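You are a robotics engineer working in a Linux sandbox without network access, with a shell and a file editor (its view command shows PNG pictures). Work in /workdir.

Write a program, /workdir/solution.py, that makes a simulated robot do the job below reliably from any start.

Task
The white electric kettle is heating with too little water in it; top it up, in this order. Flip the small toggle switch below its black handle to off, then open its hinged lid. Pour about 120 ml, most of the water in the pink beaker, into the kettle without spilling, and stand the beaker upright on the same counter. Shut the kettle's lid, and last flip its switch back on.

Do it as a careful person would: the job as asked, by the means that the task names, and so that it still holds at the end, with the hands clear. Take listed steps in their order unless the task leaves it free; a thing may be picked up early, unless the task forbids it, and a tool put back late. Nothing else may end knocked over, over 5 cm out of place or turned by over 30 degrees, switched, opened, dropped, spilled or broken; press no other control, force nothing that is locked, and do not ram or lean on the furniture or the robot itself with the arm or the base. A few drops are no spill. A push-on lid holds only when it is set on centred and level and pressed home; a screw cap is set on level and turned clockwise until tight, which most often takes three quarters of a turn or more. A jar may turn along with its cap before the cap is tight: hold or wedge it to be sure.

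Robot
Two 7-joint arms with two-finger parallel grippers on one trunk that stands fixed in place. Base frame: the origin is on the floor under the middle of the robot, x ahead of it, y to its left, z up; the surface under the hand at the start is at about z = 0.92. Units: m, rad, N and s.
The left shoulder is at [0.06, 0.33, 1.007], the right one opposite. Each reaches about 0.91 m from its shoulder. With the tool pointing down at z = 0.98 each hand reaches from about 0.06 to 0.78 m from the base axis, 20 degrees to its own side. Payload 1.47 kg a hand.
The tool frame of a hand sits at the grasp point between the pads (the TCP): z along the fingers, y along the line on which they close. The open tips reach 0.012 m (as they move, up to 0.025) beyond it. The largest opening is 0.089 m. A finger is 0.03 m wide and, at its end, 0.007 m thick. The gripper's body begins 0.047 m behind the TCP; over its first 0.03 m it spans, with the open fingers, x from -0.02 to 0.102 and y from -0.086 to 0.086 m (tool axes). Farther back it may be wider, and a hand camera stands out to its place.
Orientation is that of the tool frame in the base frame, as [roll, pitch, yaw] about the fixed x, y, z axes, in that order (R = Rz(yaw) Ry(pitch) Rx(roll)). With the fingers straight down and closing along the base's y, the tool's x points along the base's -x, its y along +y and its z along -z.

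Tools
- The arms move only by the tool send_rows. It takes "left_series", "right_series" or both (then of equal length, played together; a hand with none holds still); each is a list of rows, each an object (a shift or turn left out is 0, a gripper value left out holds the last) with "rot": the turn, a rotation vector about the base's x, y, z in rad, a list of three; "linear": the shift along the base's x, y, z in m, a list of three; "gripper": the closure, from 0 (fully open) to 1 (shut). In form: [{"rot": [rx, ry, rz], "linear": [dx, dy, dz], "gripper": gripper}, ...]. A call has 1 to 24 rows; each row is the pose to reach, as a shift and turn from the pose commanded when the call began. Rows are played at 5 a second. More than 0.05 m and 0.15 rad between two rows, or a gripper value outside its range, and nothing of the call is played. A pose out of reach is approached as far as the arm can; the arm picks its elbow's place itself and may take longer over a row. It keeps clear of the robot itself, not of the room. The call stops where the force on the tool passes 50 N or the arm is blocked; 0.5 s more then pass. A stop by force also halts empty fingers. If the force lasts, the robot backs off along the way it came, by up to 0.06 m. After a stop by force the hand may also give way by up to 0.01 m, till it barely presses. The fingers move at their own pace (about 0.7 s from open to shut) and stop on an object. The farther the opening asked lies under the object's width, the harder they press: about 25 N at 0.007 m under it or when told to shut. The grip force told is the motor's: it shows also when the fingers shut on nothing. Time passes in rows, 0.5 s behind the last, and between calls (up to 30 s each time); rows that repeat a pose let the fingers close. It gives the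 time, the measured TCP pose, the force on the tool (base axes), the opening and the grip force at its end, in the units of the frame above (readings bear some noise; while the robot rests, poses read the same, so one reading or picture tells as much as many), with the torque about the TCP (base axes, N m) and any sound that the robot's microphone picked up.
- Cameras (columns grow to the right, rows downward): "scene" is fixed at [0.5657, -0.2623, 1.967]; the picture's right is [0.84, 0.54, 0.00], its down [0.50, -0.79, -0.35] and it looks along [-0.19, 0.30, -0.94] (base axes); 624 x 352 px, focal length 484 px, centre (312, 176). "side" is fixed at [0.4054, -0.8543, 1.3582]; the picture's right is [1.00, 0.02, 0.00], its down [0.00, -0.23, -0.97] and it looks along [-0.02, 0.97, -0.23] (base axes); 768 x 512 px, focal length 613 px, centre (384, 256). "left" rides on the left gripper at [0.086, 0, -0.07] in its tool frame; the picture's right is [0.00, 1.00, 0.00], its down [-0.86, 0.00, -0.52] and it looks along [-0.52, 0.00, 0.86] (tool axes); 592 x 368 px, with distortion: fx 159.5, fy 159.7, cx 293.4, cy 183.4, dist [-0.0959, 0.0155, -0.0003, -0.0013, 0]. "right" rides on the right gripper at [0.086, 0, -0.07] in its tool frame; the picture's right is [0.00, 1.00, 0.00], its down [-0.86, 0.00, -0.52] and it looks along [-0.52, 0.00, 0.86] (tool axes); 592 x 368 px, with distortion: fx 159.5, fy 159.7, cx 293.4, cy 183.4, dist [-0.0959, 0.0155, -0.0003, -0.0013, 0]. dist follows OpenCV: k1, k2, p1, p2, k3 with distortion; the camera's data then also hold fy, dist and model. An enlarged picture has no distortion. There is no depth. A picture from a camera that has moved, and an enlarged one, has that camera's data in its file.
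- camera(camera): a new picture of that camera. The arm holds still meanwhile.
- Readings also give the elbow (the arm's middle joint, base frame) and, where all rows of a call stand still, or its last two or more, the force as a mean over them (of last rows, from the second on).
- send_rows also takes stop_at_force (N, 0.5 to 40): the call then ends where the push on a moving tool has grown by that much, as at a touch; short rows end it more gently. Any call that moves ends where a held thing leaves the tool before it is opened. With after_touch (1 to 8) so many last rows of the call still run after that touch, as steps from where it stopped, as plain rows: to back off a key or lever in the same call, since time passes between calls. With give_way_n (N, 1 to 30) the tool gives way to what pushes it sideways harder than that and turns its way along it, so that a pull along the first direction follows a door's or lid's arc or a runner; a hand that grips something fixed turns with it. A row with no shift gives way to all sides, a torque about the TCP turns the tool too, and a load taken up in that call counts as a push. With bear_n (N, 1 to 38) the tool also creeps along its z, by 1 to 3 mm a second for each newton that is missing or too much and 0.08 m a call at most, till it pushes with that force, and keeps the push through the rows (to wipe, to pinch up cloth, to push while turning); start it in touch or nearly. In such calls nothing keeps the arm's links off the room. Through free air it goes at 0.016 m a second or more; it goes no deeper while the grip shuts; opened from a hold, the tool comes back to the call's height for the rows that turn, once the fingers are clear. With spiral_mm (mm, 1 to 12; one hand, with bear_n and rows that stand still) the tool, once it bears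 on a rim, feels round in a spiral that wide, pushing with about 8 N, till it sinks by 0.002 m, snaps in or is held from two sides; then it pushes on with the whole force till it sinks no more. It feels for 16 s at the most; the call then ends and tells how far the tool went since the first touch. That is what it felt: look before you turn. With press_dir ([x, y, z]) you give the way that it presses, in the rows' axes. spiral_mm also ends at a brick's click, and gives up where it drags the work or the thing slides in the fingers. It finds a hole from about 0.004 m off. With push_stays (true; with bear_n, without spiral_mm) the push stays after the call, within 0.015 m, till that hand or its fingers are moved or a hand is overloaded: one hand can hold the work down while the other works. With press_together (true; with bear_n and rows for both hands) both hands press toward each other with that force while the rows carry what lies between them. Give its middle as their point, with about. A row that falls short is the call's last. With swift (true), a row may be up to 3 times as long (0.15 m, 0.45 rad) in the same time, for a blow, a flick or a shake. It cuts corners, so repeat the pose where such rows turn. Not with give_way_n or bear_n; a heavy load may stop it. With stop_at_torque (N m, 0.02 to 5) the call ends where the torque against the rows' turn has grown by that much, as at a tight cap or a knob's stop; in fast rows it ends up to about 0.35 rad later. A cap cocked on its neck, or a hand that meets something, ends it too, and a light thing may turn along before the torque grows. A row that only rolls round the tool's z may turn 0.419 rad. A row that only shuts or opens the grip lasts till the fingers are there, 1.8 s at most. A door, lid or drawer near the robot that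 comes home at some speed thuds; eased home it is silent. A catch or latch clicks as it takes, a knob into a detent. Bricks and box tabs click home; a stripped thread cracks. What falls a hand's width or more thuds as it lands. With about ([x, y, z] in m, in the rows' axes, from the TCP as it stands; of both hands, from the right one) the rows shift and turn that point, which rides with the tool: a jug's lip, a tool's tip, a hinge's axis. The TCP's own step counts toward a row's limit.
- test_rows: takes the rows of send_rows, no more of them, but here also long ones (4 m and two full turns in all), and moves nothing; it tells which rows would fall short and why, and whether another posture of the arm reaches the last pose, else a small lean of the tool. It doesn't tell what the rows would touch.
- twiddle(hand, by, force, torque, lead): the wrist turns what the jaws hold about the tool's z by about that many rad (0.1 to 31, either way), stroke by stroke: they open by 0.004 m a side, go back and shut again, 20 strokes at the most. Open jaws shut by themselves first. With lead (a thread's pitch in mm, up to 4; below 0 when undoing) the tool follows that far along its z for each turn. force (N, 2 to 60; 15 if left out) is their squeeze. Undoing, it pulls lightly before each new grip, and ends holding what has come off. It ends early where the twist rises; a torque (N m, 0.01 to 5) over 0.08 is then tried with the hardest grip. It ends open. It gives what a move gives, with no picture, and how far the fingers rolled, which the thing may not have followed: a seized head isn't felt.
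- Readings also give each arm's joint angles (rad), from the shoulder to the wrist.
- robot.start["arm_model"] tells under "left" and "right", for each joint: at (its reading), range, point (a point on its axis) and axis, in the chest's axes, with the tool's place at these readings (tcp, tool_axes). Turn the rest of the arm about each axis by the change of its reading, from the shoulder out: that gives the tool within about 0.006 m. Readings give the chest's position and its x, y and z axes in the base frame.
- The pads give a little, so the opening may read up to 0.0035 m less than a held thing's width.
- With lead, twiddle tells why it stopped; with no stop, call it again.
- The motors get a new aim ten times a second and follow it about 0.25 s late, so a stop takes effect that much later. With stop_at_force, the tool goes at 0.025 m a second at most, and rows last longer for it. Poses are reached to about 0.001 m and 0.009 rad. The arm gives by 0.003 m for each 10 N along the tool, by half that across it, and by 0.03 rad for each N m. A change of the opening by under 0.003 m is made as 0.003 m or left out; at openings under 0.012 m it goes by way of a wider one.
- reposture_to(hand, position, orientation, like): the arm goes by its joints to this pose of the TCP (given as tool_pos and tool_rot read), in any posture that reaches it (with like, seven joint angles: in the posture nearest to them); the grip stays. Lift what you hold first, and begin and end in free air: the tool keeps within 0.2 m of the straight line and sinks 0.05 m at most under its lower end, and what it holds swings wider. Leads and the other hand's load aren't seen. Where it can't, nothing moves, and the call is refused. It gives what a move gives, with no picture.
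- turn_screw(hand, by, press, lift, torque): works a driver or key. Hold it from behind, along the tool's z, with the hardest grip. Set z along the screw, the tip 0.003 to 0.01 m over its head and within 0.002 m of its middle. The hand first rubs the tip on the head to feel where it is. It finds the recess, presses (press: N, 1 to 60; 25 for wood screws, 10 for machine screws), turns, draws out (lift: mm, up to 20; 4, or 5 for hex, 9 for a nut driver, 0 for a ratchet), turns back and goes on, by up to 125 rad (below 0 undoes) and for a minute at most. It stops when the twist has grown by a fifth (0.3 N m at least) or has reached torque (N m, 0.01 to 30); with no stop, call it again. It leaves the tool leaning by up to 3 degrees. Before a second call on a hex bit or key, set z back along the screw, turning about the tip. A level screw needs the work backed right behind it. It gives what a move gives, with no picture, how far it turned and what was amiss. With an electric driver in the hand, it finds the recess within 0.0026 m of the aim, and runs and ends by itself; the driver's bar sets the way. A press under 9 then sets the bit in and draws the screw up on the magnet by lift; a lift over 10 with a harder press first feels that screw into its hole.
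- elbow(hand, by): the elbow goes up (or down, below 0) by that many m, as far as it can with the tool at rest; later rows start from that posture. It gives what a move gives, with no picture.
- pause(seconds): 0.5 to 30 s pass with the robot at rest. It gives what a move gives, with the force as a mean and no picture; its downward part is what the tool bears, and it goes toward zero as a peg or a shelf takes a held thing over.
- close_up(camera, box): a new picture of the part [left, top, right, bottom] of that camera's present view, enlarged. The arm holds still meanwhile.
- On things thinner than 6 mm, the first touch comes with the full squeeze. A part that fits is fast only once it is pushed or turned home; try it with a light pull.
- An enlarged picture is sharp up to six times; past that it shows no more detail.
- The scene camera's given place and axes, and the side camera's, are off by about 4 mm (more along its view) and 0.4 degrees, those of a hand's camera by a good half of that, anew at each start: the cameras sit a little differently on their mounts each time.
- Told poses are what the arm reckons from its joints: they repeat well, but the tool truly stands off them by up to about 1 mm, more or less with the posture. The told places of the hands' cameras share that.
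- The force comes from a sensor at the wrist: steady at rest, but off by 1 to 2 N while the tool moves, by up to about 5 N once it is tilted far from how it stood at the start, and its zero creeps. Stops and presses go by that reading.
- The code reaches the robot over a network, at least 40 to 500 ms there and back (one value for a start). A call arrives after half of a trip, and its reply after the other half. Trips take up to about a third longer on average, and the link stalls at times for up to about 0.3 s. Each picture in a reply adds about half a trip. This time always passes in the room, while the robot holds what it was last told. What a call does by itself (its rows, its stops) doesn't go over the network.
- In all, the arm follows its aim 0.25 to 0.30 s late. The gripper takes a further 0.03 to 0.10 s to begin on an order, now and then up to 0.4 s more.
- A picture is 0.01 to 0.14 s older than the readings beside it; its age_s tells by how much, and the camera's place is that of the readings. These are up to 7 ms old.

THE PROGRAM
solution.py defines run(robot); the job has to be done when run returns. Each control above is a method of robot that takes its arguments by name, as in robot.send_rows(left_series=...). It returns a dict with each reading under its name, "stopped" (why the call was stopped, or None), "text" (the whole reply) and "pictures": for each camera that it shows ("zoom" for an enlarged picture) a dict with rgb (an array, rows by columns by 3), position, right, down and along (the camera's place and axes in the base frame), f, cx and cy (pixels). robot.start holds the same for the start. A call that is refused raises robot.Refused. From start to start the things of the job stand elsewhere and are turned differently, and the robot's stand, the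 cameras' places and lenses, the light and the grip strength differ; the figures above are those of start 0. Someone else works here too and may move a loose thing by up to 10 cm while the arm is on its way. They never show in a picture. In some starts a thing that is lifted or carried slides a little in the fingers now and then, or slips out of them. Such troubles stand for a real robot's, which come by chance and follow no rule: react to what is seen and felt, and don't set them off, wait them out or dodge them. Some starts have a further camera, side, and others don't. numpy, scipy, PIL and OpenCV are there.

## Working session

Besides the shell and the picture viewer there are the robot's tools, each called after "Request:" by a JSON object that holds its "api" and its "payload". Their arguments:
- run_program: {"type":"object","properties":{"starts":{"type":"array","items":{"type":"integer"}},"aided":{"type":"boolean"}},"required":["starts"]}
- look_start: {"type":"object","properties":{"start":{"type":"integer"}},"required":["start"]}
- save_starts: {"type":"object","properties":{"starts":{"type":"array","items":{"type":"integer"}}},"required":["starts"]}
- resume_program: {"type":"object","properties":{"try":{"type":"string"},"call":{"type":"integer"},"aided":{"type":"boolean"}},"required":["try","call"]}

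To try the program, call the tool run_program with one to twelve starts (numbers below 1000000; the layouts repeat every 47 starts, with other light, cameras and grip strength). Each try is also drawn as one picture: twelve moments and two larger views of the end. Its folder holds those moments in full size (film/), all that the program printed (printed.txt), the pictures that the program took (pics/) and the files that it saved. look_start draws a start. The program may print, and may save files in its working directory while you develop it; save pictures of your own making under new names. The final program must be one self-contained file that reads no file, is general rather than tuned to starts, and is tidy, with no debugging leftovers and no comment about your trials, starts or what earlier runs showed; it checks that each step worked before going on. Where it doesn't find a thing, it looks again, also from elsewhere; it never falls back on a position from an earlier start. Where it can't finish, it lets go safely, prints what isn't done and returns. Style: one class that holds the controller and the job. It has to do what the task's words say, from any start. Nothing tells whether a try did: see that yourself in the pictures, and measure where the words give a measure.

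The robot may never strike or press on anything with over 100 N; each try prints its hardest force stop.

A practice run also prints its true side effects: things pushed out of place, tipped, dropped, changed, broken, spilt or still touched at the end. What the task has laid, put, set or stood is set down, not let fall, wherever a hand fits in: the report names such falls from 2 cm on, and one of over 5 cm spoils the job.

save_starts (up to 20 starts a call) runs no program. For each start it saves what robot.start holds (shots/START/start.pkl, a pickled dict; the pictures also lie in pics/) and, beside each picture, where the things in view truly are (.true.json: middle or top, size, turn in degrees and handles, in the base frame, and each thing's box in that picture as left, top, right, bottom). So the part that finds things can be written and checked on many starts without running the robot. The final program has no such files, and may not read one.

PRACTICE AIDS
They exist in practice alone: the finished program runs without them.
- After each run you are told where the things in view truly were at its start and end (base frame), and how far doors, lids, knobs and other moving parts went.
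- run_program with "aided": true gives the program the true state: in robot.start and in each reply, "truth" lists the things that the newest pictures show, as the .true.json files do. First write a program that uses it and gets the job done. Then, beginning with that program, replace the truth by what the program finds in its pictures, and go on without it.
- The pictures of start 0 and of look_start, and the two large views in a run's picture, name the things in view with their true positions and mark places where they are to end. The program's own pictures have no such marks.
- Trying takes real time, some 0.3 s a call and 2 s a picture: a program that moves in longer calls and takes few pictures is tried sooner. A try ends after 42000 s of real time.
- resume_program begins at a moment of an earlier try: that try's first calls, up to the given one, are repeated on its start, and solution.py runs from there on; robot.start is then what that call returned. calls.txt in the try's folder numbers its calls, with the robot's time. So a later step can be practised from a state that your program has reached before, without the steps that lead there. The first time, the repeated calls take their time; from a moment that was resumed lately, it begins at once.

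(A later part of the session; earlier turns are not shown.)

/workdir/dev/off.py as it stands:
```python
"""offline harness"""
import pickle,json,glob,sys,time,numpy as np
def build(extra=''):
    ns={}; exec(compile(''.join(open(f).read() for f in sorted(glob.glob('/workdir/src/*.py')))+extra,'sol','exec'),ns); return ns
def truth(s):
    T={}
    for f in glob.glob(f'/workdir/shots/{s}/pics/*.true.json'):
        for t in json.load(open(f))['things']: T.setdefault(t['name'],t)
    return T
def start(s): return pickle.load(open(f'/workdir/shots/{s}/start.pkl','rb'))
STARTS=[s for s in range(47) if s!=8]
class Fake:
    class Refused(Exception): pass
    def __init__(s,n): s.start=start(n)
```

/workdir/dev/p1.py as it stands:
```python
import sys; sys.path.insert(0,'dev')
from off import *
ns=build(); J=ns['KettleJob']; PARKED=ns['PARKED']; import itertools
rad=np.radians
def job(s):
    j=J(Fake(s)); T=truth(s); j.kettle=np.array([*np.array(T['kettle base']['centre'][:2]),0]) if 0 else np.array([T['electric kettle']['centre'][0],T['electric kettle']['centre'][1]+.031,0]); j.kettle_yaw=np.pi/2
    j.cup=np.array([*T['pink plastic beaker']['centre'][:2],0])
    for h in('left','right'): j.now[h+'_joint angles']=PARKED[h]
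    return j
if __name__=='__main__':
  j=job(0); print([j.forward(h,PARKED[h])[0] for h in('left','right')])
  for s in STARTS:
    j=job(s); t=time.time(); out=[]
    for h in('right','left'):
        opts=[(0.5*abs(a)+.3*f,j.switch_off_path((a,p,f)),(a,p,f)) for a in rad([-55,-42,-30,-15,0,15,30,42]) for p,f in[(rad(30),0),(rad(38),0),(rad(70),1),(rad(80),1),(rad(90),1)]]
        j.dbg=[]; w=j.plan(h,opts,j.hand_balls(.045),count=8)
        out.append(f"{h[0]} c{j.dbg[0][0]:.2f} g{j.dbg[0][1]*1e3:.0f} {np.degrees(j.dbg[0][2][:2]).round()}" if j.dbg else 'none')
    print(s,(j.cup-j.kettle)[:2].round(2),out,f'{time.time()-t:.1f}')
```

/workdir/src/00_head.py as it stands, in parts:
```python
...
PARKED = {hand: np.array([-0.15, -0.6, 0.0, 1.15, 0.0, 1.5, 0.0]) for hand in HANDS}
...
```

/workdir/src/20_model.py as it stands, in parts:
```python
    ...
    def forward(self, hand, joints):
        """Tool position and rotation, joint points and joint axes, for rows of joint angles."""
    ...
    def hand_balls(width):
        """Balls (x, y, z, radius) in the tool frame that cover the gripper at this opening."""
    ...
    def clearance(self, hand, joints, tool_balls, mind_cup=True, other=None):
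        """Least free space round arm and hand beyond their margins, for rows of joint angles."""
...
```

Request:
{"api": "run_program", "payload": {"starts": [1,17,2,3], "aided": true}}

```text
start 1: the program ran to its end; ended at 292 s after 161 calls; force stops 0; side effects: none; picture: runs/018_start1/film.png
truly, at the start (base frame, m): electric kettle switch middle [0.614, 0.013, 0.949], turned to 14.0 degrees (shut 0.0, open 14.0); electric kettle lid middle [0.711, 0.065, 1.135], turned to -0.0 degrees (shut 0.0, open 82.0); pink plastic beaker middle [0.543, -0.08, 0.968], turned 14.0 degrees; electric kettle middle [0.71, 0.037, 1.034], turned -90.0 degrees; street counter top [0.45, 0.2, 0.92], turned 90.0 degrees; bread roll middle [0.446, 0.168, 0.944]; bread roll middle [0.451, 0.095, 0.944]; enamel plate middle [0.45, 0.13, 0.929], turned 90.0 degrees
truly, at the end (base frame, m): electric kettle switch middle [0.617, 0.009, 0.949], turned to 14.0 degrees (shut 0.0, open 14.0); electric kettle lid middle [0.711, 0.065, 1.135], turned to -0.0 degrees (shut 0.0, open 82.0); pink plastic beaker middle [0.492, -0.165, 0.968], turned -13.0 degrees; electric kettle middle [0.712, 0.037, 1.034], turned -88.0 degrees; street counter top [0.45, 0.2, 0.92], turned 90.0 degrees
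truly, parts that move: electric kettle switch turns from 0 (shut) to 14 (open) degrees: 14 at the start, -0 to 14 on the way, 14 at the end; electric kettle lid turns from 0 (shut) to 82 (open) degrees: -0 at the start, -0 to 82 on the way, -0 at the end; lowest louvre of the street window turns from 0 (shut) to 70 (open) degrees: 35 at the start, 35 to 35 on the way, 35 at the end; second louvre of the street window turns from 0 (shut) to 70 (open) degrees: 35 at the start, 35 to 35 on the way, 35 at the end; sandwich press switch turns from -7 (shut) to 7 (open) degrees: -7 at the start, -7 to -7 on the way, -7 at the end; sandwich press lid turns from 0 (shut) to 100 (open) degrees: -0 at the start, -0 to -0 on the way, -0 at the end; coffee maker switch turns from 0 (shut) to 44 (open) degrees: -0 at the start, -0 to -0 on the way, -0 at the end; third street counter drawer slides from 0 (shut) to 370 (open) mm: 0 at the start, 0 to 0 on the way, 0 at the end
3.75079469307477 0.08122002624005561
112 l poured t 194.2 [0.7316, 0.1277, 1.2078] F [0.6, -0.2, -1.4] w 0.0655 25.6 K [0.712, 0.038] -88.0 0 lid 82.0 sw 0.0 cup [0.734, 0.122, 1.198] 0
DBG held [ 0.0348  0.0011 -0.0085] [ 0.91  -0.006 -0.415] 37.10690500354926 0.06459656142867447
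DBG poured 153.75079469307477 37.10690500354926 116.64388968952551
DBG held [ 0.0357  0.0009 -0.0073] [ 0.912 -0.019 -0.409] 37.10690500354926 0.05541522868583808
120 STOP send_rows stopped in row 13 (left hand): the force on the tool changed by as much as was asked; the commanded pose now lies on the row's line, as far along as the tool got
120 l stood t 211.7 [0.4922, -0.1581, 0.9774] F [0.3, -0.3, 0.2] w 0.0648 25.9 K [0.712, 0.038] -88.0 0 lid 82.0 sw 0.0 cup [0.492, -0.165, 0.968] 0
130 r felt t 231.8 [0.702, -0.0157, 1.2141] F [-1.7, 1.6, -0.6] w 0.0444 0.1 K [0.712, 0.038] -88.0 0 lid 82.0 sw 0.0 cup [0.492, -0.165, 0.968] 0
131 r pinched t 233.4 [0.7016, -0.0153, 1.2139] F [-2.6, 3.6, -0.5] w 0.0234 25.6 K [0.712, 0.038] -88.0 0 lid 81.4 sw 0.0 cup [0.492, -0.165, 0.968] 0
132 r swung t 238.8 [0.6989, 0.0788, 1.1725] F [0.1, 0.1, 2.1] w 0.0234 26.0 K [0.712, 0.037] -88.0 0 lid 2.5 sw 0.0 cup [0.492, -0.165, 0.968] 0
133 r press 10 t 241.1 [0.6988, 0.079, 1.1719] F [-1.0, 0.7, 9.8] w 0.0234 25.7 K [0.712, 0.037] -88.0 0 lid 2.2 sw 0.0 cup [0.492, -0.165, 0.968] 0
134 r press 18 t 243.3 [0.6988, 0.0799, 1.1688] F [1.5, 2.3, 17.1] w 0.0234 25.4 K [0.712, 0.037] -88.0 0 lid 0.2 sw 0.0 cup [0.492, -0.165, 0.968] 0
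135 r press 2 t 245.5 [0.6991, 0.08, 1.1688] F [-0.6, 1.0, 2.4] w 0.0234 26.0 K [0.712, 0.037] -88.0 0 lid 0.0 sw 0.0 cup [0.492, -0.165, 0.968] 0
136 r let go True t 247.3 [0.6983, 0.0811, 1.1681] F [-0.8, 2.8, 2.4] w 0.0444 0.1 K [0.712, 0.037] -88.0 0 lid -0.0 sw 0.0 cup [0.492, -0.165, 0.968] 0
DBG lid [-0.71  0.02]
DBG read [ 0.7102  0.069  -0.0003  1.6165] [0.75 0.86 0.7  0.32 0.57] glow 87 0.05
150 l felt t 271.3 [0.6092, 0.0043, 0.9689] F [-0.5, -0.1, -0.4] w 0.0448 0.1 K [0.712, 0.037] -88.0 0 lid -0.0 sw 0.0 cup [0.492, -0.165, 0.968] 0
151 l pinched t 273.1 [0.6094, 0.0045, 0.9691] F [1.7, 0.0, -0.4] w 0.0259 25.7 K [0.712, 0.037] -88.0 0 lid -0.0 sw 0.0 cup [0.492, -0.165, 0.968] 0
152 l flipped t 275.8 [0.6082, 0.0038, 0.9567] F [-0.8, 0.7, 2.1] w 0.0259 25.7 K [0.712, 0.037] -88.0 0 lid -0.0 sw 14.0 cup [0.492, -0.165, 0.968] 0
DBG lid [-0.71  0.02]
DBG read [ 0.7095  0.0692 -0.0004  1.6235] [0.76 0.87 0.67 0.35 0.53] glow 259 0.92
Done: 117 ml poured.

start 17: the program ran to its end; ended at 350 s after 183 calls; force stops 0; side effects: none; picture: runs/018_start17/film.png
truly, at the start (base frame, m): electric kettle switch middle [0.564, 0.013, 0.949], turned to 14.0 degrees (shut 0.0, open 14.0); electric kettle lid middle [0.661, 0.065, 1.135], turned to -0.0 degrees (shut 0.0, open 82.0); pink plastic beaker middle [0.374, -0.022, 0.968], turned 85.0 degrees; electric kettle middle [0.66, 0.037, 1.034], turned -90.0 degrees; street counter top [0.4, 0.2, 0.92], turned 90.0 degrees; bread roll middle [0.396, 0.168, 0.944]; bread roll middle [0.401, 0.095, 0.944]; enamel plate middle [0.4, 0.13, 0.929], turned 90.0 degrees
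truly, at the end (base frame, m): electric kettle switch middle [0.568, 0.012, 0.949], turned to 14.0 degrees (shut 0.0, open 14.0); electric kettle lid middle [0.663, 0.066, 1.135], turned to -0.0 degrees (shut 0.0, open 82.0); pink plastic beaker middle [0.357, -0.043, 0.968], turned 84.0 degrees; electric kettle middle [0.663, 0.038, 1.034], turned -89.0 degrees; street counter top [0.4, 0.2, 0.92], turned 90.0 degrees
truly, parts that move: electric kettle switch turns from 0 (shut) to 14 (open) degrees: 14 at the start, 0 to 14 on the way, 14 at the end; electric kettle lid turns from 0 (shut) to 82 (open) degrees: -0 at the start, -0 to 81.9 on the way, -0 at the end; lowest louvre of the street window turns from 0 (shut) to 70 (open) degrees: 35 at the start, 35 to 35 on the way, 35 at the end; second louvre of the street window turns from 0 (shut) to 70 (open) degrees: 35 at the start, 35 to 35 on the way, 35 at the end; sandwich press switch turns from -7 (shut) to 7 (open) degrees: -7 at the start, -7 to -7 on the way, -7 at the end; sandwich press lid turns from 0 (shut) to 100 (open) degrees: -0 at the start, -0 to -0 on the way, -0 at the end; coffee maker switch turns from 0 (shut) to 44 (open) degrees: -0 at the start, -0 to -0 on the way, -0 at the end; third street counter drawer slides from 0 (shut) to 370 (open) mm: 0 at the start, 0 to 0 on the way, 0 at the end
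0.871 -0.025 -0.491] 37.63508098461328 0.0494324381405629
123 STOP send_rows stopped in row 13 (left hand): the force on the tool changed by as much as was asked; the commanded pose now lies on the row's line, as far along as the tool got
123 l stood t 239.5 [0.3573, -0.0327, 0.9787] F [-0.3, 0.5, 0.2] w 0.0664 27.9 K [0.663, 0.038] -89.0 0 lid 81.9 sw 0.0 cup [0.357, -0.043, 0.968] 1
133 r felt t 260.8 [0.6525, -0.0148, 1.2129] F [0.0, -0.5, 0.3] w 0.0445 0.0 K [0.663, 0.038] -89.0 0 lid 81.7 sw 0.0 cup [0.357, -0.043, 0.968] 0
134 r pinched t 262.7 [0.6525, -0.0152, 1.2133] F [0.8, -1.0, 1.6] w 0.0237 27.5 K [0.663, 0.038] -89.0 0 lid 81.1 sw 0.0 cup [0.357, -0.043, 0.968] 0
135 r swung t 268.3 [0.6513, 0.0796, 1.1722] F [-1.4, -1.6, 0.5] w 0.0237 28.1 K [0.662, 0.038] -89.0 0 lid 2.4 sw 0.0 cup [0.357, -0.043, 0.968] 0
136 r press 10 t 270.6 [0.6509, 0.0805, 1.17] F [2.6, 0.5, 9.0] w 0.0237 28.2 K [0.662, 0.038] -89.0 0 lid 0.9 sw 0.0 cup [0.357, -0.043, 0.968] 0
137 r press 18 t 273.0 [0.6507, 0.0808, 1.1682] F [4.7, 1.2, 18.2] w 0.0237 28.3 K [0.662, 0.038] -89.0 0 lid -0.0 sw 0.0 cup [0.357, -0.043, 0.968] 0
138 r press 2 t 275.3 [0.6509, 0.0808, 1.1684] F [1.7, -0.1, 3.0] w 0.0237 27.6 K [0.662, 0.038] -89.0 0 lid 0.0 sw 0.0 cup [0.357, -0.043, 0.968] 0
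139 r let go True t 277.2 [0.6508, 0.0808, 1.1677] F [-0.6, 0.5, 1.7] w 0.0445 0.1 K [0.662, 0.038] -89.0 0 lid -0.0 sw 0.0 cup [0.357, -0.043, 0.968] 0
DBG lid [-0.46  0.08]
DBG read [0.6623 0.0702 0.0018 1.5945] [0.72 0.86 0.57 0.33 0.55] glow 80 0.06
155 l felt t 303.6 [0.5579, 0.0043, 0.967] F [-0.6, 0.9, 0.4] w 0.0451 0.0 K [0.662, 0.038] -89.0 0 lid -0.0 sw 0.0 cup [0.357, -0.043, 0.968] 0
156 l pinched t 305.3 [0.5578, 0.004, 0.9671] F [-0.9, 0.8, 0.7] w 0.0323 27.9 K [0.662, 0.038] -89.0 0 lid -0.0 sw 0.0 cup [0.357, -0.043, 0.968] 0
DBG lid [-0.46  0.08]
DBG read [0.6622 0.0703 0.0017 1.5935] [0.71 0.86 0.6  0.33 0.54] glow 77 0.05
173 l felt t 330.2 [0.5591, 0.0077, 0.9682] F [-0.5, 0.9, 0.3] w 0.0451 0.2 K [0.662, 0.038] -89.0 0 lid -0.0 sw 0.0 cup [0.357, -0.043, 0.968] 0
174 l pinched t 332.1 [0.5598, 0.0071, 0.9681] F [-0.1, 0.0, 0.1] w 0.0259 28.1 K [0.663, 0.038] -89.0 0 lid -0.0 sw 0.0 cup [0.357, -0.043, 0.968] 0
175 l flipped t 334.9 [0.5587, 0.0069, 0.9556] F [-0.2, 0.4, 0.9] w 0.0259 27.8 K [0.663, 0.038] -89.0 0 lid -0.0 sw 14.0 cup [0.357, -0.043, 0.968] 0
DBG lid [-0.47  0.07]
DBG read [0.6625 0.0699 0.0015 1.6025] [0.73 0.86 0.63 0.32 0.52] glow 257 1.04
Done: 116 ml poured.

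start 2: the program ran to its end; ended at 279 s after 134 calls; force stops 0; side effects: none; picture: runs/018_start2/film.png
truly, at the start (base frame, m): electric kettle switch middle [0.564, 0.013, 0.949], turned to 14.0 degrees (shut 0.0, open 14.0); electric kettle lid middle [0.661, 0.065, 1.135], turned to -0.0 degrees (shut 0.0, open 82.0); pink plastic beaker middle [0.449, -0.164, 0.968], turned 140.0 degrees; electric kettle middle [0.66, 0.037, 1.034], turned -90.0 degrees; street counter top [0.4, 0.2, 0.92], turned 90.0 degrees; bread roll middle [0.401, 0.095, 0.944]; bread roll middle [0.396, 0.168, 0.944]; enamel plate middle [0.4, 0.13, 0.929], turned 90.0 degrees
truly, at the end (base frame, m): electric kettle switch middle [0.565, 0.016, 0.949], turned to 14.0 degrees (shut 0.0, open 14.0); electric kettle lid middle [0.662, 0.067, 1.135], turned to -0.0 degrees (shut 0.0, open 82.0); pink plastic beaker middle [0.439, -0.159, 0.968], turned 144.0 degrees; electric kettle middle [0.661, 0.039, 1.034], turned -90.0 degrees; street counter top [0.4, 0.2, 0.92], turned 90.0 degrees
truly, parts that move: electric kettle switch turns from 0 (shut) to 14 (open) degrees: 14 at the start, -0 to 14 on the way, 14 at the end; electric kettle lid turns from 0 (shut) to 82 (open) degrees: -0 at the start, -0 to 82 on the way, -0 at the end; lowest louvre of the street window turns from 0 (shut) to 70 (open) degrees: 35 at the start, 35 to 35 on the way, 35 at the end; second louvre of the street window turns from 0 (shut) to 70 (open) degrees: 35 at the start, 35 to 35 on the way, 35 at the end; sandwich press switch turns from -7 (shut) to 7 (open) degrees: -7 at the start, -7 to -7 on the way, -7 at the end; coffee maker switch turns from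 0 (shut) to 44 (open) degrees: -0 at the start, -0 to -0 on the way, -0 at the end; third street counter drawer slides from 0 (shut) to 370 (open) mm: 0 at the start, 0 to 0 on the way, 0 at the end; sandwich press lid turns from 0 (shut) to 100 (open) degrees: -0 at the start, -0 to -0 on the way, -0 at the end
 -0.422] 153.75079469307477 0.04841639447559168
84 l poured t 169.5 [0.6927, 0.1205, 1.2084] F [-0.7, -0.6, 0.5] w 0.066 27.9 K [0.66, 0.039] -90.0 0 lid 82.0 sw 0.0 cup [0.694, 0.115, 1.199] 0
DBG held [ 0.0357 -0.0008 -0.0077] [ 0.907  0.01  -0.421] 36.57962728079392 0.07290688032802119
DBG poured 153.75079469307477 36.57962728079392 117.17116741228085
DBG held [ 0.0361 -0.0005 -0.007 ] [ 0.909  0.018 -0.416] 36.57962728079392 0.060633816796742186
92 STOP send_rows stopped in row 14 (left hand): the force on the tool changed by as much as was asked; the commanded pose now lies on the row's line, as far along as the tool got
92 l stood t 188.8 [0.4398, -0.1527, 0.9763] F [-1.0, -1.0, 2.3] w 0.0653 27.6 K [0.66, 0.039] -90.0 0 lid 82.0 sw 0.0 cup [0.439, -0.159, 0.968] 0
102 r felt t 211.5 [0.6479, -0.0143, 1.2125] F [-0.1, -0.1, 0.3] w 0.0446 0.1 K [0.66, 0.039] -90.0 0 lid 82.0 sw 0.0 cup [0.439, -0.159, 0.968] 0
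103 r pinched t 213.3 [0.648, -0.0152, 1.2133] F [0.6, 0.4, 3.0] w 0.0238 27.5 K [0.66, 0.039] -90.0 0 lid 82.0 sw 0.0 cup [0.439, -0.159, 0.968] 0
104 r swung t 218.9 [0.6493, 0.081, 1.1722] F [-2.7, 1.3, 2.0] w 0.0238 27.6 K [0.661, 0.039] -91.0 0 lid 2.5 sw 0.0 cup [0.439, -0.159, 0.968] 0
105 r press 10 t 221.4 [0.6491, 0.0813, 1.1713] F [-2.3, 3.0, 10.6] w 0.0238 27.9 K [0.661, 0.039] -91.0 0 lid 2.2 sw 0.0 cup [0.439, -0.159, 0.968] 0
106 r press 18 t 223.8 [0.6491, 0.0821, 1.1687] F [-0.5, 4.0, 17.4] w 0.0238 28.0 K [0.661, 0.039] -91.0 0 lid 0.5 sw 0.0 cup [0.439, -0.159, 0.968] 0
107 r press 2 t 226.3 [0.6496, 0.0822, 1.1688] F [-2.0, 2.4, 1.9] w 0.0238 28.2 K [0.661, 0.039] -91.0 0 lid 0.4 sw 0.0 cup [0.439, -0.159, 0.968] 0
108 r let go True t 228.5 [0.651, 0.0807, 1.1683] F [0.1, 0.2, 0.3] w 0.0446 0.0 K [0.661, 0.039] -91.0 0 lid -0.0 sw 0.0 cup [0.439, -0.159, 0.968] 0
DBG lid [-0.5   0.06]
DBG read [0.6619 0.0699 0.0001 1.5546] [0.62 0.92 0.51 0.34 0.53] glow 68 0.04
123 l felt t 258.4 [0.557, 0.0117, 0.9689] F [0.7, -0.3, -0.8] w 0.0449 0.0 K [0.661, 0.039] -91.0 0 lid -0.0 sw 0.0 cup [0.439, -0.159, 0.968] 0
124 l pinched t 260.4 [0.5566, 0.0108, 0.9686] F [-1.8, -0.7, -0.9] w 0.0261 28.3 K [0.661, 0.039] -91.0 0 lid -0.0 sw 0.0 cup [0.439, -0.159, 0.968] 0
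125 l flipped t 263.3 [0.5554, 0.0104, 0.9558] F [-2.2, -2.4, -0.7] w 0.0261 27.7 K [0.661, 0.039] -90.0 0 lid -0.0 sw 13.7 cup [0.439, -0.159, 0.968] 0
DBG lid [-0.48  0.06]
DBG read [0.6619 0.07   0.0005 1.5596] [0.69 0.92 0.5  0.36 0.49] glow 258 1.01
Done: 117 ml poured.

start 3: the program ran to its end; ended at 330 s after 168 calls; force stops 0; side effects: none; picture: runs/018_start3/film.png
truly, at the start (base frame, m): electric kettle switch middle [0.564, 0.063, 0.949], turned to 14.0 degrees (shut 0.0, open 14.0); electric kettle lid middle [0.661, 0.115, 1.135], turned to -0.0 degrees (shut 0.0, open 82.0); pink plastic beaker middle [0.485, -0.097, 0.968], turned -8.0 degrees; electric kettle middle [0.66, 0.087, 1.034], turned -90.0 degrees; street counter top [0.4, 0.25, 0.92], turned 90.0 degrees; mesh coffee filter middle [0.67, -0.35, 1.112], turned -150.0 degrees; coffee maker switch middle [0.587, -0.28, 0.942], turned to -0.0 degrees (shut 0.0, open 44.0); glass coffee jug middle [0.649, -0.362, 1.022], turned -150.0 degrees; bread roll middle [0.401, 0.145, 0.944]; bread roll middle [0.396, 0.218, 0.944]; coffee maker tank middle [0.67, -0.195, 1.036], turned -90.0 degrees; enamel plate middle [0.4, 0.18, 0.929], turned 90.0 degrees; drip coffee maker middle [0.675, -0.28, 1.08], turned -90.0 degrees
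truly, at the end (base frame, m): electric kettle switch middle [0.566, 0.066, 0.949], turned to 14.0 degrees (shut 0.0, open 14.0); electric kettle lid middle [0.662, 0.117, 1.135], turned to -0.0 degrees (shut 0.0, open 82.0); pink plastic beaker middle [0.441, -0.116, 0.968], turned -13.0 degrees; electric kettle middle [0.661, 0.089, 1.034], turned -91.0 degrees; street counter top [0.4, 0.25, 0.92], turned 90.0 degrees
truly, parts that move: electric kettle switch turns from 0 (shut) to 14 (open) degrees: 14 at the start, 0 to 14 on the way, 14 at the end; electric kettle lid turns from 0 (shut) to 82 (open) degrees: -0 at the start, -0 to 81.9 on the way, -0 at the end; coffee maker switch turns from 0 (shut) to 44 (open) degrees: -0 at the start, -0 to -0 on the way, -0 at the end; lowest louvre of the street window turns from 0 (shut) to 70 (open) degrees: 35 at the start, 35 to 35 on the way, 35 at the end; second louvre of the street window turns from 0 (shut) to 70 (open) degrees: 35 at the start, 35 to 35 on the way, 35 at the end; sandwich press switch turns from -7 (shut) to 7 (open) degrees: -7 at the start, -7 to -7 on the way, -7 at the end; third street counter drawer slides from 0 (shut) to 370 (open) mm: 0 at the start, 0 to 0 on the way, 0 at the end; sandwich press lid turns from 0 (shut) to 100 (open) degrees: -0 at the start, -0 to -0 on the way, -0 at the end
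668986
DBG held [ 0.0337  0.001  -0.0069] [ 0.905  0.007 -0.425] 35.00317601762843 0.050892186576748676
121 STOP send_rows stopped in row 14 (left hand): the force on the tool changed by as much as was asked; the commanded pose now lies on the row's line, as far along as the tool got
121 l stood t 234.2 [0.4403, -0.1073, 0.9778] F [0.3, 0.7, 0.8] w 0.0653 23.9 K [0.66, 0.088] -90.0 0 lid 81.9 sw 0.0 cup [0.441, -0.116, 0.968] 0
DBG off None [-0.59777958 -0.72478526  0.66638326  1.51880083  1.1453768   0.88883755 -0.02182829] [ 2.429 -0.74  -0.621  1.501 -1.504  1.166  1.246]
DBG off None [-0.60374157 -0.75058193  0.65637779  1.52364854  1.13624272  0.9100604   0.01046718] [ 2.426 -0.724 -0.609  1.499 -1.497  1.199  1.264]
137 r felt t 271.8 [0.647, 0.0361, 1.214] F [-0.1, 0.9, -0.7] w 0.0447 0.0 K [0.66, 0.088] -90.0 0 lid 81.9 sw 0.0 cup [0.441, -0.116, 0.968] 0
138 r pinched t 273.8 [0.6469, 0.0362, 1.2127] F [-0.4, 1.2, -0.6] w 0.0237 23.2 K [0.66, 0.088] -90.0 0 lid 81.4 sw 0.0 cup [0.441, -0.116, 0.968] 0
139 r swung t 279.4 [0.6483, 0.1311, 1.1721] F [0.0, 0.6, -1.9] w 0.0237 23.6 K [0.662, 0.088] -90.0 0 lid 3.0 sw 0.0 cup [0.441, -0.116, 0.968] 0
140 r press 10 t 281.7 [0.6482, 0.1316, 1.1703] F [1.5, 0.8, 9.6] w 0.0237 24.0 K [0.662, 0.088] -90.0 0 lid 2.0 sw 0.0 cup [0.441, -0.116, 0.968] 0
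141 r press 18 t 284.1 [0.6481, 0.1322, 1.1672] F [2.9, 3.8, 17.9] w 0.0237 24.0 K [0.662, 0.088] -90.0 0 lid -0.0 sw 0.0 cup [0.441, -0.116, 0.968] 0
142 r press 2 t 286.5 [0.6483, 0.1322, 1.1675] F [1.3, 1.2, 2.2] w 0.0237 24.0 K [0.662, 0.088] -90.0 0 lid -0.0 sw 0.0 cup [0.441, -0.116, 0.968] 0
143 r let go True t 288.2 [0.6483, 0.132, 1.1666] F [1.1, 1.8, 2.3] w 0.0445 0.0 K [0.661, 0.088] -90.0 0 lid -0.0 sw 0.0 cup [0.441, -0.116, 0.968] 0
DBG missed right 0.0031 [ 0.0009 -0.0009 -0.0024]
DBG lid [-0.57  0.04]
DBG read [ 0.6604  0.1208 -0.0014  1.565 ] [0.67 0.89 0.62 0.31 0.55] glow 62 0.05
158 l felt t 312.6 [0.5564, 0.0608, 0.9687] F [-1.1, 0.0, -0.2] w 0.0447 0.1 K [0.661, 0.088] -90.0 0 lid -0.0 sw 0.0 cup [0.441, -0.116, 0.968] 0
159 l pinched t 314.5 [0.5562, 0.0614, 0.9685] F [-2.2, 0.1, 0.5] w 0.026 23.7 K [0.661, 0.089] -91.0 0 lid -0.0 sw 0.0 cup [0.441, -0.116, 0.968] 0
160 l flipped t 317.3 [0.5557, 0.061, 0.9559] F [-1.4, 0.4, 1.6] w 0.026 24.0 K [0.661, 0.089] -91.0 0 lid -0.0 sw 14.0 cup [0.441, -0.116, 0.968] 0
DBG lid [-0.56  0.04]
DBG read [ 0.6607  0.121  -0.0014  1.563 ] [0.68 0.89 0.63 0.32 0.48] glow 247 1.03
Done: 119 ml poured.
```

```bash
cd /workdir; for s in 1 17 2 3; do echo == $s; grep -E "held|pour|off|refused|missed|STOP|measured|pinched|press (18|26|34) |swung" runs/018_start$s/printed.txt | cut -c1-150 | sed -e 's/np.float64//g' | head -26; done; sed -n 120,137p runs/018_start3/calls.txt
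```

```text
== 1
DBG measured [ 0.7096  0.0686  0.0003  0.0008  0.0026 -0.0009 -0.0005  0.0027] 90.55328156729466
31 l pinched t 45.5 [0.5371, -0.082, 0.9781] F [-0.7, -0.4, -0.3] w 0.0668 26.0 K [0.71, 0.037] -90.0 0 lid -0.0 sw 14.0 cup [0.543, -0.08, 0.968] 0
DBG held [ 0.0258 -0.0014 -0.0068] [ 0.886 -0.02  -0.464] 153.0401644843514 0.08795180058069112
DBG held [ 0.0263 -0.0007 -0.0071] [ 0.893 -0.028 -0.449] 154.46246764591135 0.10083663554740709
39 STOP send_rows stopped in row 11 (left hand): the force on the tool changed by as much as was asked; the commanded pose now lies on the row's line,
54 l pinched t 84.1 [0.6046, 0.0067, 0.9568] F [-0.8, 2.4, 0.0] w 0.0259 25.7 K [0.71, 0.037] -90.0 0 lid -0.0 sw 14.0 cup [0.488, -0.162, 0.968] 0
74 l press 18 t 123.0 [0.6965, 0.1563, 1.1492] F [0.6, -0.4, 18.0] w 0.0 20.5 K [0.71, 0.036] -89.0 0 lid -0.0 sw 0.0 cup [0.488, -0.162, 0.968] 0
75 r pinched t 124.8 [0.6979, 0.0804, 1.169] F [-2.1, -0.9, -0.2] w 0.0234 24.6 K [0.71, 0.036] -89.0 0 lid -0.0 sw 0.0 cup [0.488, -0.162, 0.968] 0
76 r swung t 128.7 [0.6995, 0.0579, 1.2005] F [-3.6, -2.4, -2.5] w 0.0234 25.4 K [0.712, 0.036] -88.0 0 lid 25.1 sw 0.0 cup [0.488, -0.162, 0.968] 0
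DBG missed left 0.0195 [-0.0001  0.0006 -0.0168]
80 r swung t 136.3 [0.7009, -0.0132, 1.2145] F [-0.7, 1.1, 0.0] w 0.0234 25.3 K [0.712, 0.038] -88.0 0 lid 77.6 sw 0.0 cup [0.488, -0.162, 0.968] 0
100 l pinched t 166.5 [0.4868, -0.1564, 0.9777] F [0.8, 0.2, 0.4] w 0.0655 25.6 K [0.712, 0.038] -88.0 0 lid 82.0 sw 0.0 cup [0.487, -0.162, 0.968] 0
DBG held [ 0.0349  0.0016 -0.0078] [ 0.908 -0.008 -0.418] 154.46246764591135 0.046816411000193535
DBG pour [-89.04889582 -73.1289155  -45.        ] ((0.5827323871069829), (0.012274397795344014))
DBG held [ 0.0347  0.0012 -0.0083] [ 0.903 -0.007 -0.43 ] 153.75079469307477 0.07990000061377162
DBG held [ 0.0352  0.0013 -0.0084] [ 0.909 -0.004 -0.417] 153.75079469307477 0.08122002624005561
112 l poured t 194.2 [0.7316, 0.1277, 1.2078] F [0.6, -0.2, -1.4] w 0.0655 25.6 K [0.712, 0.038] -88.0 0 lid 82.0 sw 0.0 cup [0.734, 0.122, 1.198] 0
DBG held [ 0.0348  0.0011 -0.0085] [ 0.91  -0.006 -0.415] 37.10690500354926 0.06459656142867447
DBG poured 153.75079469307477 37.10690500354926 116.64388968952551
DBG held [ 0.0357  0.0009 -0.0073] [ 0.912 -0.019 -0.409] 37.10690500354926 0.05541522868583808
120 STOP send_rows stopped in row 13 (left hand): the force on the tool changed by as much as was asked; the commanded pose now lies on the row's line
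131 r pinched t 233.4 [0.7016, -0.0153, 1.2139] F [-2.6, 3.6, -0.5] w 0.0234 25.6 K [0.712, 0.038] -88.0 0 lid 81.4 sw 0.0 cup [0.492, -0.165, 0.968] 
132 r swung t 238.8 [0.6989, 0.0788, 1.1725] F [0.1, 0.1, 2.1] w 0.0234 26.0 K [0.712, 0.037] -88.0 0 lid 2.5 sw 0.0 cup [0.492, -0.165, 0.968] 0
134 r press 18 t 243.3 [0.6988, 0.0799, 1.1688] F [1.5, 2.3, 17.1] w 0.0234 25.4 K [0.712, 0.037] -88.0 0 lid 0.2 sw 0.0 cup [0.492, -0.165, 0.968] 0
151 l pinched t 273.1 [0.6094, 0.0045, 0.9691] F [1.7, 0.0, -0.4] w 0.0259 25.7 K [0.712, 0.037] -88.0 0 lid -0.0 sw 0.0 cup [0.492, -0.165, 0.968] 0
Done: 117 ml poured.
== 17
DBG measured [ 0.6614  0.0683 -0.0002 -0.0012 -0.0001  0.0009  0.0005 -0.0018] 90.50133807073948
28 l pinched t 47.5 [0.5579, 0.0056, 0.9572] F [-2.2, 1.9, 0.2] w 0.0323 27.6 K [0.66, 0.037] -90.0 0 lid -0.0 sw 14.0 cup [0.374, -0.022, 0.968] 0
44 l pinched t 76.4 [0.5562, 0.0037, 0.9545] F [-0.8, 0.7, -0.1] w 0.032 28.5 K [0.66, 0.037] -90.0 0 lid -0.0 sw 14.0 cup [0.374, -0.022, 0.968] 0
60 l pinched t 104.7 [0.558, 0.0052, 0.9561] F [-2.8, 1.7, 0.5] w 0.032 27.4 K [0.661, 0.037] -89.0 0 lid -0.0 sw 0.2 cup [0.374, -0.022, 0.968] 0
79 l press 18 t 148.4 [0.6477, 0.1576, 1.1491] F [-0.2, 0.2, 18.7] w 0.0 21.1 K [0.661, 0.037] -89.0 0 lid -0.0 sw 0.0 cup [0.374, -0.022, 0.968] 0
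80 r pinched t 150.2 [0.6496, 0.0798, 1.1692] F [-0.7, -2.6, -0.2] w 0.0237 27.4 K [0.661, 0.037] -89.0 0 lid 0.0 sw 0.0 cup [0.374, -0.022, 0.968] 0
81 r swung t 154.2 [0.6503, 0.0624, 1.1936] F [-1.8, -2.8, -5.1] w 0.0237 27.4 K [0.661, 0.037] -89.0 0 lid 20.3 sw 0.0 cup [0.374, -0.022, 0.968] 0
DBG missed left 0.0171 [ 0.0008  0.     -0.0146]
85 r swung t 162.9 [0.6523, -0.0126, 1.2142] F [-1.8, 0.5, -0.7] w 0.0237 27.8 K [0.663, 0.038] -89.0 0 lid 78.2 sw 0.0 cup [0.374, -0.022, 0.968] 0
103 l pinched t 193.6 [0.3759, -0.0125, 0.9787] F [-0.6, 0.4, 1.0] w 0.0664 27.9 K [0.663, 0.038] -89.0 0 lid 81.9 sw 0.0 cup [0.376, -0.022, 0.968] 1
DBG held [ 0.0339 -0.0022 -0.0098] [ 0.869 -0.021 -0.495] 153.75079469307477 0.04573208631162776
DBG pour [-89.0179182  -74.21218303 -60.        ] ((1.1401674776882755), (0.01229967273666833))
DBG held [ 0.0338 -0.0022 -0.0094] [ 0.865 -0.019 -0.502] 153.75079469307477 0.07835790992115702
DBG held [ 0.0338 -0.0022 -0.0095] [ 0.87  -0.018 -0.493] 153.75079469307477 0.05028238354566774
115 l poured t 222.0 [0.6907, 0.1226, 1.2114] F [-0.1, 0.5, -0.5] w 0.0664 28.0 K [0.663, 0.038] -89.0 0 lid 81.9 sw 0.0 cup [0.694, 0.113, 1.201] 1
DBG held [ 0.0343 -0.0024 -0.0094] [ 0.872 -0.018 -0.489] 37.63508098461328 0.04338243458362341
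DBG poured 153.75079469307477 37.63508098461328 116.11571370846148
DBG held [ 0.0337 -0.002  -0.01  ] [ 0.871 -0.025 -0.491] 37.63508098461328 0.0494324381405629
123 STOP send_rows stopped in row 13 (left hand): the force on the tool changed by as much as was asked; the commanded pose now lies on the row's line
134 r pinched t 262.7 [0.6525, -0.0152, 1.2133] F [0.8, -1.0, 1.6] w 0.0237 27.5 K [0.663, 0.038] -89.0 0 lid 81.1 sw 0.0 cup [0.357, -0.043, 0.968] 0
135 r swung t 268.3 [0.6513, 0.0796, 1.1722] F [-1.4, -1.6, 0.5] w 0.0237 28.1 K [0.662, 0.038] -89.0 0 lid 2.4 sw 0.0 cup [0.357, -0.043, 0.968] 0
137 r press 18 t 273.0 [0.6507, 0.0808, 1.1682] F [4.7, 1.2, 18.2] w 0.0237 28.3 K [0.662, 0.038] -89.0 0 lid -0.0 sw 0.0 cup [0.357, -0.043, 0.968] 0
156 l pinched t 305.3 [0.5578, 0.004, 0.9671] F [-0.9, 0.8, 0.7] w 0.0323 27.9 K [0.662, 0.038] -89.0 0 lid -0.0 sw 0.0 cup [0.357, -0.043, 0.968] 0
174 l pinched t 332.1 [0.5598, 0.0071, 0.9681] F [-0.1, 0.0, 0.1] w 0.0259 28.1 K [0.663, 0.038] -89.0 0 lid -0.0 sw 0.0 cup [0.357, -0.043, 0.968] 0
Done: 116 ml poured.
== 2
DBG measured [ 0.6603  0.068   0.0001 -0.0007 -0.0031 -0.0026 -0.0013  0.0029] 90.39209879467117
28 l pinched t 47.2 [0.5551, 0.0068, 0.957] F [1.3, -0.5, -0.8] w 0.0261 27.6 K [0.66, 0.037] -90.0 0 lid -0.0 sw 14.0 cup [0.449, -0.164, 0.968] 0
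47 l press 18 t 89.3 [0.6497, 0.1557, 1.1505] F [-1.1, -0.6, 17.8] w 0.0 21.7 K [0.66, 0.037] -90.0 0 lid -0.0 sw 0.0 cup [0.449, -0.164, 0.968] 0
48 r pinched t 91.3 [0.6497, 0.0794, 1.1686] F [0.2, -2.4, 0.3] w 0.0238 26.4 K [0.66, 0.036] -90.0 0 lid 0.0 sw 0.0 cup [0.449, -0.164, 0.968] 0
49 r swung t 95.3 [0.6498, 0.0583, 1.1988] F [-0.6, -3.4, -3.7] w 0.0238 25.9 K [0.66, 0.036] -90.0 0 lid 24.6 sw 0.0 cup [0.449, -0.164, 0.968] 0
DBG missed left 0.0171 [ 0.0001  0.0004 -0.0148]
53 r swung t 103.6 [0.6493, -0.0126, 1.2144] F [-0.6, 1.1, -2.1] w 0.0238 26.2 K [0.66, 0.039] -90.0 0 lid 78.6 sw 0.0 cup [0.449, -0.164, 0.968] 0
72 l pinched t 138.7 [0.4502, -0.1584, 0.9769] F [-0.7, -0.9, 1.5] w 0.066 27.9 K [0.66, 0.039] -90.0 0 lid 82.0 sw 0.0 cup [0.45, -0.164, 0.968] 0
DBG held [ 0.0352 -0.0011 -0.0078] [ 0.908  0.005 -0.419] 154.46246764591135 0.047613622295132836
DBG pour [-92.02680099 -76.67054927 -60.        ] ((0.5632529067161833), (0.012299642347468063))
DBG held [ 0.0351 -0.0008 -0.0077] [ 0.904  0.008 -0.427] 153.75079469307477 0.058107087394933574
DBG held [ 0.0358 -0.0005 -0.0079] [ 0.907  0.008 -0.422] 153.75079469307477 0.04841639447559168
84 l poured t 169.5 [0.6927, 0.1205, 1.2084] F [-0.7, -0.6, 0.5] w 0.066 27.9 K [0.66, 0.039] -90.0 0 lid 82.0 sw 0.0 cup [0.694, 0.115, 1.199] 0
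DBG held [ 0.0357 -0.0008 -0.0077] [ 0.907  0.01  -0.421] 36.57962728079392 0.07290688032802119
DBG poured 153.75079469307477 36.57962728079392 117.17116741228085
DBG held [ 0.0361 -0.0005 -0.007 ] [ 0.909  0.018 -0.416] 36.57962728079392 0.060633816796742186
92 STOP send_rows stopped in row 14 (left hand): the force on the tool changed by as much as was asked; the commanded pose now lies on the row's line,
103 r pinched t 213.3 [0.648, -0.0152, 1.2133] F [0.6, 0.4, 3.0] w 0.0238 27.5 K [0.66, 0.039] -90.0 0 lid 82.0 sw 0.0 cup [0.439, -0.159, 0.968] 0
104 r swung t 218.9 [0.6493, 0.081, 1.1722] F [-2.7, 1.3, 2.0] w 0.0238 27.6 K [0.661, 0.039] -91.0 0 lid 2.5 sw 0.0 cup [0.439, -0.159, 0.968] 0
106 r press 18 t 223.8 [0.6491, 0.0821, 1.1687] F [-0.5, 4.0, 17.4] w 0.0238 28.0 K [0.661, 0.039] -91.0 0 lid 0.5 sw 0.0 cup [0.439, -0.159, 0.968] 0
124 l pinched t 260.4 [0.5566, 0.0108, 0.9686] F [-1.8, -0.7, -0.9] w 0.0261 28.3 K [0.661, 0.039] -91.0 0 lid -0.0 sw 0.0 cup [0.439, -0.159, 0.968] 
Done: 117 ml poured.
== 3
DBG measured [ 0.6592  0.1195  0.0041 -0.0003 -0.0047 -0.0027  0.0026  0.002 ] 90.52463367753813
29 l pinched t 46.6 [0.5538, 0.0601, 0.9569] F [-2.7, 2.4, 0.0] w 0.032 24.4 K [0.66, 0.087] -90.0 0 lid -0.0 sw 14.0 cup [0.485, -0.097, 0.968] 0
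44 l pinched t 73.3 [0.553, 0.0602, 0.9568] F [-2.2, 0.2, 0.0] w 0.032 24.6 K [0.66, 0.087] -90.0 0 lid -0.0 sw 14.0 cup [0.485, -0.097, 0.968] 0
59 l pinched t 98.5 [0.5537, 0.0605, 0.9568] F [-2.0, 0.1, 0.0] w 0.032 24.4 K [0.66, 0.087] -90.0 0 lid -0.0 sw 0.0 cup [0.485, -0.097, 0.968] 0
77 l press 18 t 138.6 [0.6494, 0.2081, 1.1485] F [-1.7, 0.8, 18.0] w 0.0 18.6 K [0.66, 0.087] -90.0 0 lid -0.0 sw 0.0 cup [0.485, -0.097, 0.968] 0
78 r pinched t 140.5 [0.6485, 0.1308, 1.1693] F [1.5, -1.4, -0.8] w 0.0237 22.7 K [0.661, 0.086] -90.0 0 lid -0.0 sw 0.0 cup [0.485, -0.097, 0.968] 0
79 r swung t 144.5 [0.6485, 0.1098, 1.1983] F [2.2, -1.1, -4.2] w 0.0237 22.6 K [0.661, 0.087] -90.0 0 lid 23.8 sw 0.0 cup [0.485, -0.097, 0.968] 0
DBG missed left 0.0172 [ 0.0003  0.     -0.0146]
83 r swung t 152.6 [0.6477, 0.0373, 1.2142] F [0.1, 1.2, -1.5] w 0.0237 22.5 K [0.66, 0.088] -90.0 0 lid 78.3 sw 0.0 cup [0.485, -0.097, 0.968] 0
101 l pinched t 184.7 [0.4838, -0.0886, 0.9779] F [0.1, 0.5, 0.6] w 0.0653 24.2 K [0.66, 0.088] -90.0 0 lid 81.9 sw 0.0 cup [0.485, -0.097, 0.968] 0
DBG held [ 0.0337  0.0009 -0.0069] [ 0.907  0.007 -0.42 ] 154.46246764591135 0.042401412278214326
DBG pour [-84.92885705 -75.90776081 -60.        ] ((0.5586561065170835), (0.012299642341143788))
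DBG held [ 0.0334  0.0008 -0.0071] [ 0.904  0.01  -0.427] 153.75079469307477 0.0768769950591313
DBG held [ 0.0336  0.0009 -0.0073] [ 0.906  0.007 -0.422] 153.75079469307477 0.04478240087780046
113 l poured t 215.5 [0.6913, 0.1711, 1.2112] F [-0.4, 1.0, -0.4] w 0.0653 24.2 K [0.66, 0.088] -90.0 0 lid 81.9 sw 0.0 cup [0.694, 0.163, 1.201] 0
DBG held [ 0.0337  0.0007 -0.0074] [ 0.905  0.007 -0.425] 34.393557126384906 0.0647253158472306
DBG poured 153.75079469307477 34.393557126384906 119.35723756668986
DBG held [ 0.0337  0.001  -0.0069] [ 0.905  0.007 -0.425] 35.00317601762843 0.050892186576748676
121 STOP send_rows stopped in row 14 (left hand): the force on the tool changed by as much as was asked; the commanded pose now lies on the row's line
DBG off None [-0.59777958 -0.72478526  0.66638326  1.51880083  1.1453768   0.88883755 -0.02182829] [ 2.429 -0.74  -0.621  1.501 -1.504  1.166  1.246]
DBG off None [-0.60374157 -0.75058193  0.65637779  1.52364854  1.13624272  0.9100604   0.01046718] [ 2.426 -0.724 -0.609  1.499 -1.497  1.199  1.264]
138 r pinched t 273.8 [0.6469, 0.0362, 1.2127] F [-0.4, 1.2, -0.6] w 0.0237 23.2 K [0.66, 0.088] -90.0 0 lid 81.4 sw 0.0 cup [0.441, -0.116, 0.968] 0
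139 r swung t 279.4 [0.6483, 0.1311, 1.1721] F [0.0, 0.6, -1.9] w 0.0237 23.6 K [0.662, 0.088] -90.0 0 lid 3.0 sw 0.0 cup [0.441, -0.116, 0.968] 0
141 r press 18 t 284.1 [0.6481, 0.1322, 1.1672] F [2.9, 3.8, 17.9] w 0.0237 24.0 K [0.662, 0.088] -90.0 0 lid -0.0 sw 0.0 cup [0.441, -0.116, 0.968] 0
DBG missed right 0.0031 [ 0.0009 -0.0009 -0.0024]
159 l pinched t 314.5 [0.5562, 0.0614, 0.9685] F [-2.2, 0.1, 0.5] w 0.026 23.7 K [0.661, 0.089] -91.0 0 lid -0.0 sw 0.0 cup [0.441, -0.116, 0.968] 0
120 230.5 s send_rows
121 234.2 s send_rows
122 236.2 s send_rows
123 239.7 s send_rows
124 241.7 s reposture_to
125 243.7 s reposture_to
126 243.9 s camera
127 246.5 s send_rows
128 250.7 s reposture_to
129 252.9 s reposture_to
130 254.7 s reposture_to
131 256.6 s reposture_to
132 260.5 s reposture_to
133 262.8 s reposture_to
134 264.9 s reposture_to
135 267.1 s reposture_to
136 268.1 s send_rows
137 271.8 s send_rows
```

```bash
cd /workdir; sed -n 6,22p runs/018_start3/printed.txt | cut -c1-150; cat > dev/t.py <<'EOF'
import sys; sys.path.insert(0,'dev')
from p1 import *
np.set_printoptions(suppress=True,linewidth=200,precision=3)
j=job(3); j.lid_angle=rad(82)
g=np.array([-0.59777958,-0.72478526,0.66638326,1.51880083,1.1453768,0.88883755,-0.02182829]); b=np.array([ 2.429,-0.74,-0.621,1.501,-1.504,1.166,1.246])
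for q in (PARKED['right'],g,b,2*g-PARKED['right']):
    f=j.forward('right',q); print(f[0],f[1][:,2],'elbow',f[2][3],'wrist',f[2][5],j.clearance('right',q[None],j.hand_balls(.045)))
for e in g,b:
    L=np.linspace(PARKED['right'],e,9); print(j.forward('right',L)[0].T, j.clearance('right',L,j.hand_balls(.045)))
print(j.robot.start['arm_model']['right']['range'])
EOF
python dev/t.py
```

```text
28 l felt t 44.6 [0.5542, 0.0594, 0.9567] F [-1.8, 0.8, -0.1] w 0.0447 0.0 K [0.66, 0.087] -90.0 0 lid -0.0 sw 14.0 cup [0.485, -0.097, 0.968] 0
29 l pinched t 46.6 [0.5538, 0.0601, 0.9569] F [-2.7, 2.4, 0.0] w 0.032 24.4 K [0.66, 0.087] -90.0 0 lid -0.0 sw 14.0 cup [0.485, -0.097, 0.968] 0
DBG lid [-0.56  0.05]
DBG read [ 0.659   0.1192 -0.001   1.57  ] [0.67 0.9  0.71 0.33 0.53] glow 252 1.04
43 l felt t 71.5 [0.5534, 0.0602, 0.9568] F [-1.7, 0.6, -0.1] w 0.0447 0.0 K [0.66, 0.087] -90.0 0 lid -0.0 sw 14.0 cup [0.485, -0.097, 0.968] 0
44 l pinched t 73.3 [0.553, 0.0602, 0.9568] F [-2.2, 0.2, 0.0] w 0.032 24.6 K [0.66, 0.087] -90.0 0 lid -0.0 sw 14.0 cup [0.485, -0.097, 0.968] 0
DBG lid [-0.57  0.03]
DBG read [ 0.6595  0.1193 -0.0006  1.571 ] [0.65 0.91 0.7  0.34 0.54] glow 244 1.05
58 l felt t 96.4 [0.5539, 0.0605, 0.9567] F [-1.8, 0.6, 0.0] w 0.0452 0.1 K [0.66, 0.087] -90.0 0 lid -0.0 sw 0.0 cup [0.485, -0.097, 0.968] 0
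59 l pinched t 98.5 [0.5537, 0.0605, 0.9568] F [-2.0, 0.1, 0.0] w 0.032 24.4 K [0.66, 0.087] -90.0 0 lid -0.0 sw 0.0 cup [0.485, -0.097, 0.968] 0
DBG lid [-0.58  0.04]
DBG read [ 0.659   0.1194 -0.001   1.567 ] [0.66 0.9  0.71 0.32 0.59] glow 65 0.05
72 r felt t 125.7 [0.6476, 0.1329, 1.1693] F [0.3, 0.8, -0.6] w 0.0452 0.1 K [0.66, 0.087] -90.0 0 lid -0.0 sw 0.0 cup [0.485, -0.097, 0.968] 0
77 l press 18 t 138.6 [0.6494, 0.2081, 1.1485] F [-1.7, 0.8, 18.0] w 0.0 18.6 K [0.66, 0.087] -90.0 0 lid -0.0 sw 0.0 cup [0.485, -0.097, 0.968] 0
78 r pinched t 140.5 [0.6485, 0.1308, 1.1693] F [1.5, -1.4, -0.8] w 0.0237 22.7 K [0.661, 0.086] -90.0 0 lid -0.0 sw 0.0 cup [0.485, -0.097, 0.968] 0
79 r swung t 144.5 [0.6485, 0.1098, 1.1983] F [2.2, -1.1, -4.2] w 0.0237 22.6 K [0.661, 0.087] -90.0 0 lid 23.8 sw 0.0 cup [0.485, -0.097, 0.968] 0
DBG missed left 0.0172 [ 0.0003  0.     -0.0146]
[ 0.302 -0.366  1.565] [ 0.877 -0.133 -0.461] elbow [-0.061 -0.312  1.279] wrist [ 0.051 -0.328  1.611] [0.093]
[0.388 0.026 1.525] [ 0.739  0.653 -0.168] elbow [-0.057 -0.211  1.254] wrist [ 0.173 -0.115  1.501] [0.072]
[0.387 0.026 1.525] [ 0.739  0.652 -0.167] elbow [ 0.206 -0.415  1.252] wrist [ 0.232 -0.18   1.511] [0.08]
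[0.588 0.01  1.241] [ 0.915  0.398 -0.063] elbow [-0.002 -0.121  1.21 ] wrist [ 0.331 -0.019  1.25 ] [0.01]
[[ 0.302  0.317  0.329  0.338  0.346  0.353  0.362  0.374  0.388]
 [-0.366 -0.305 -0.244 -0.186 -0.133 -0.084 -0.041 -0.005  0.026]
 [ 1.565  1.57   1.571  1.57   1.567  1.56   1.551  1.539  1.525]] [0.093 0.092 0.091 0.089 0.088 0.086 0.084 0.083 0.072]
[[ 0.302  0.313  0.337  0.37   0.406  0.435  0.448  0.435  0.387]
 [-0.366 -0.372 -0.369 -0.351 -0.314 -0.254 -0.173 -0.076  0.026]
 [ 1.565  1.563  1.559  1.555  1.549  1.544  1.538  1.532  1.525]] [0.093 0.092 0.09  0.078 0.051 0.037 0.04  0.06  0.08 ]
[[-3.05433, 3.05433], [-2.02458, 2.05949], [-3.05433, 3.05433], [-0.05236, 3.15905], [-3.05433, 3.05433], [-1.65806, 3.10669], [-3.05433, 3.05433]]
```

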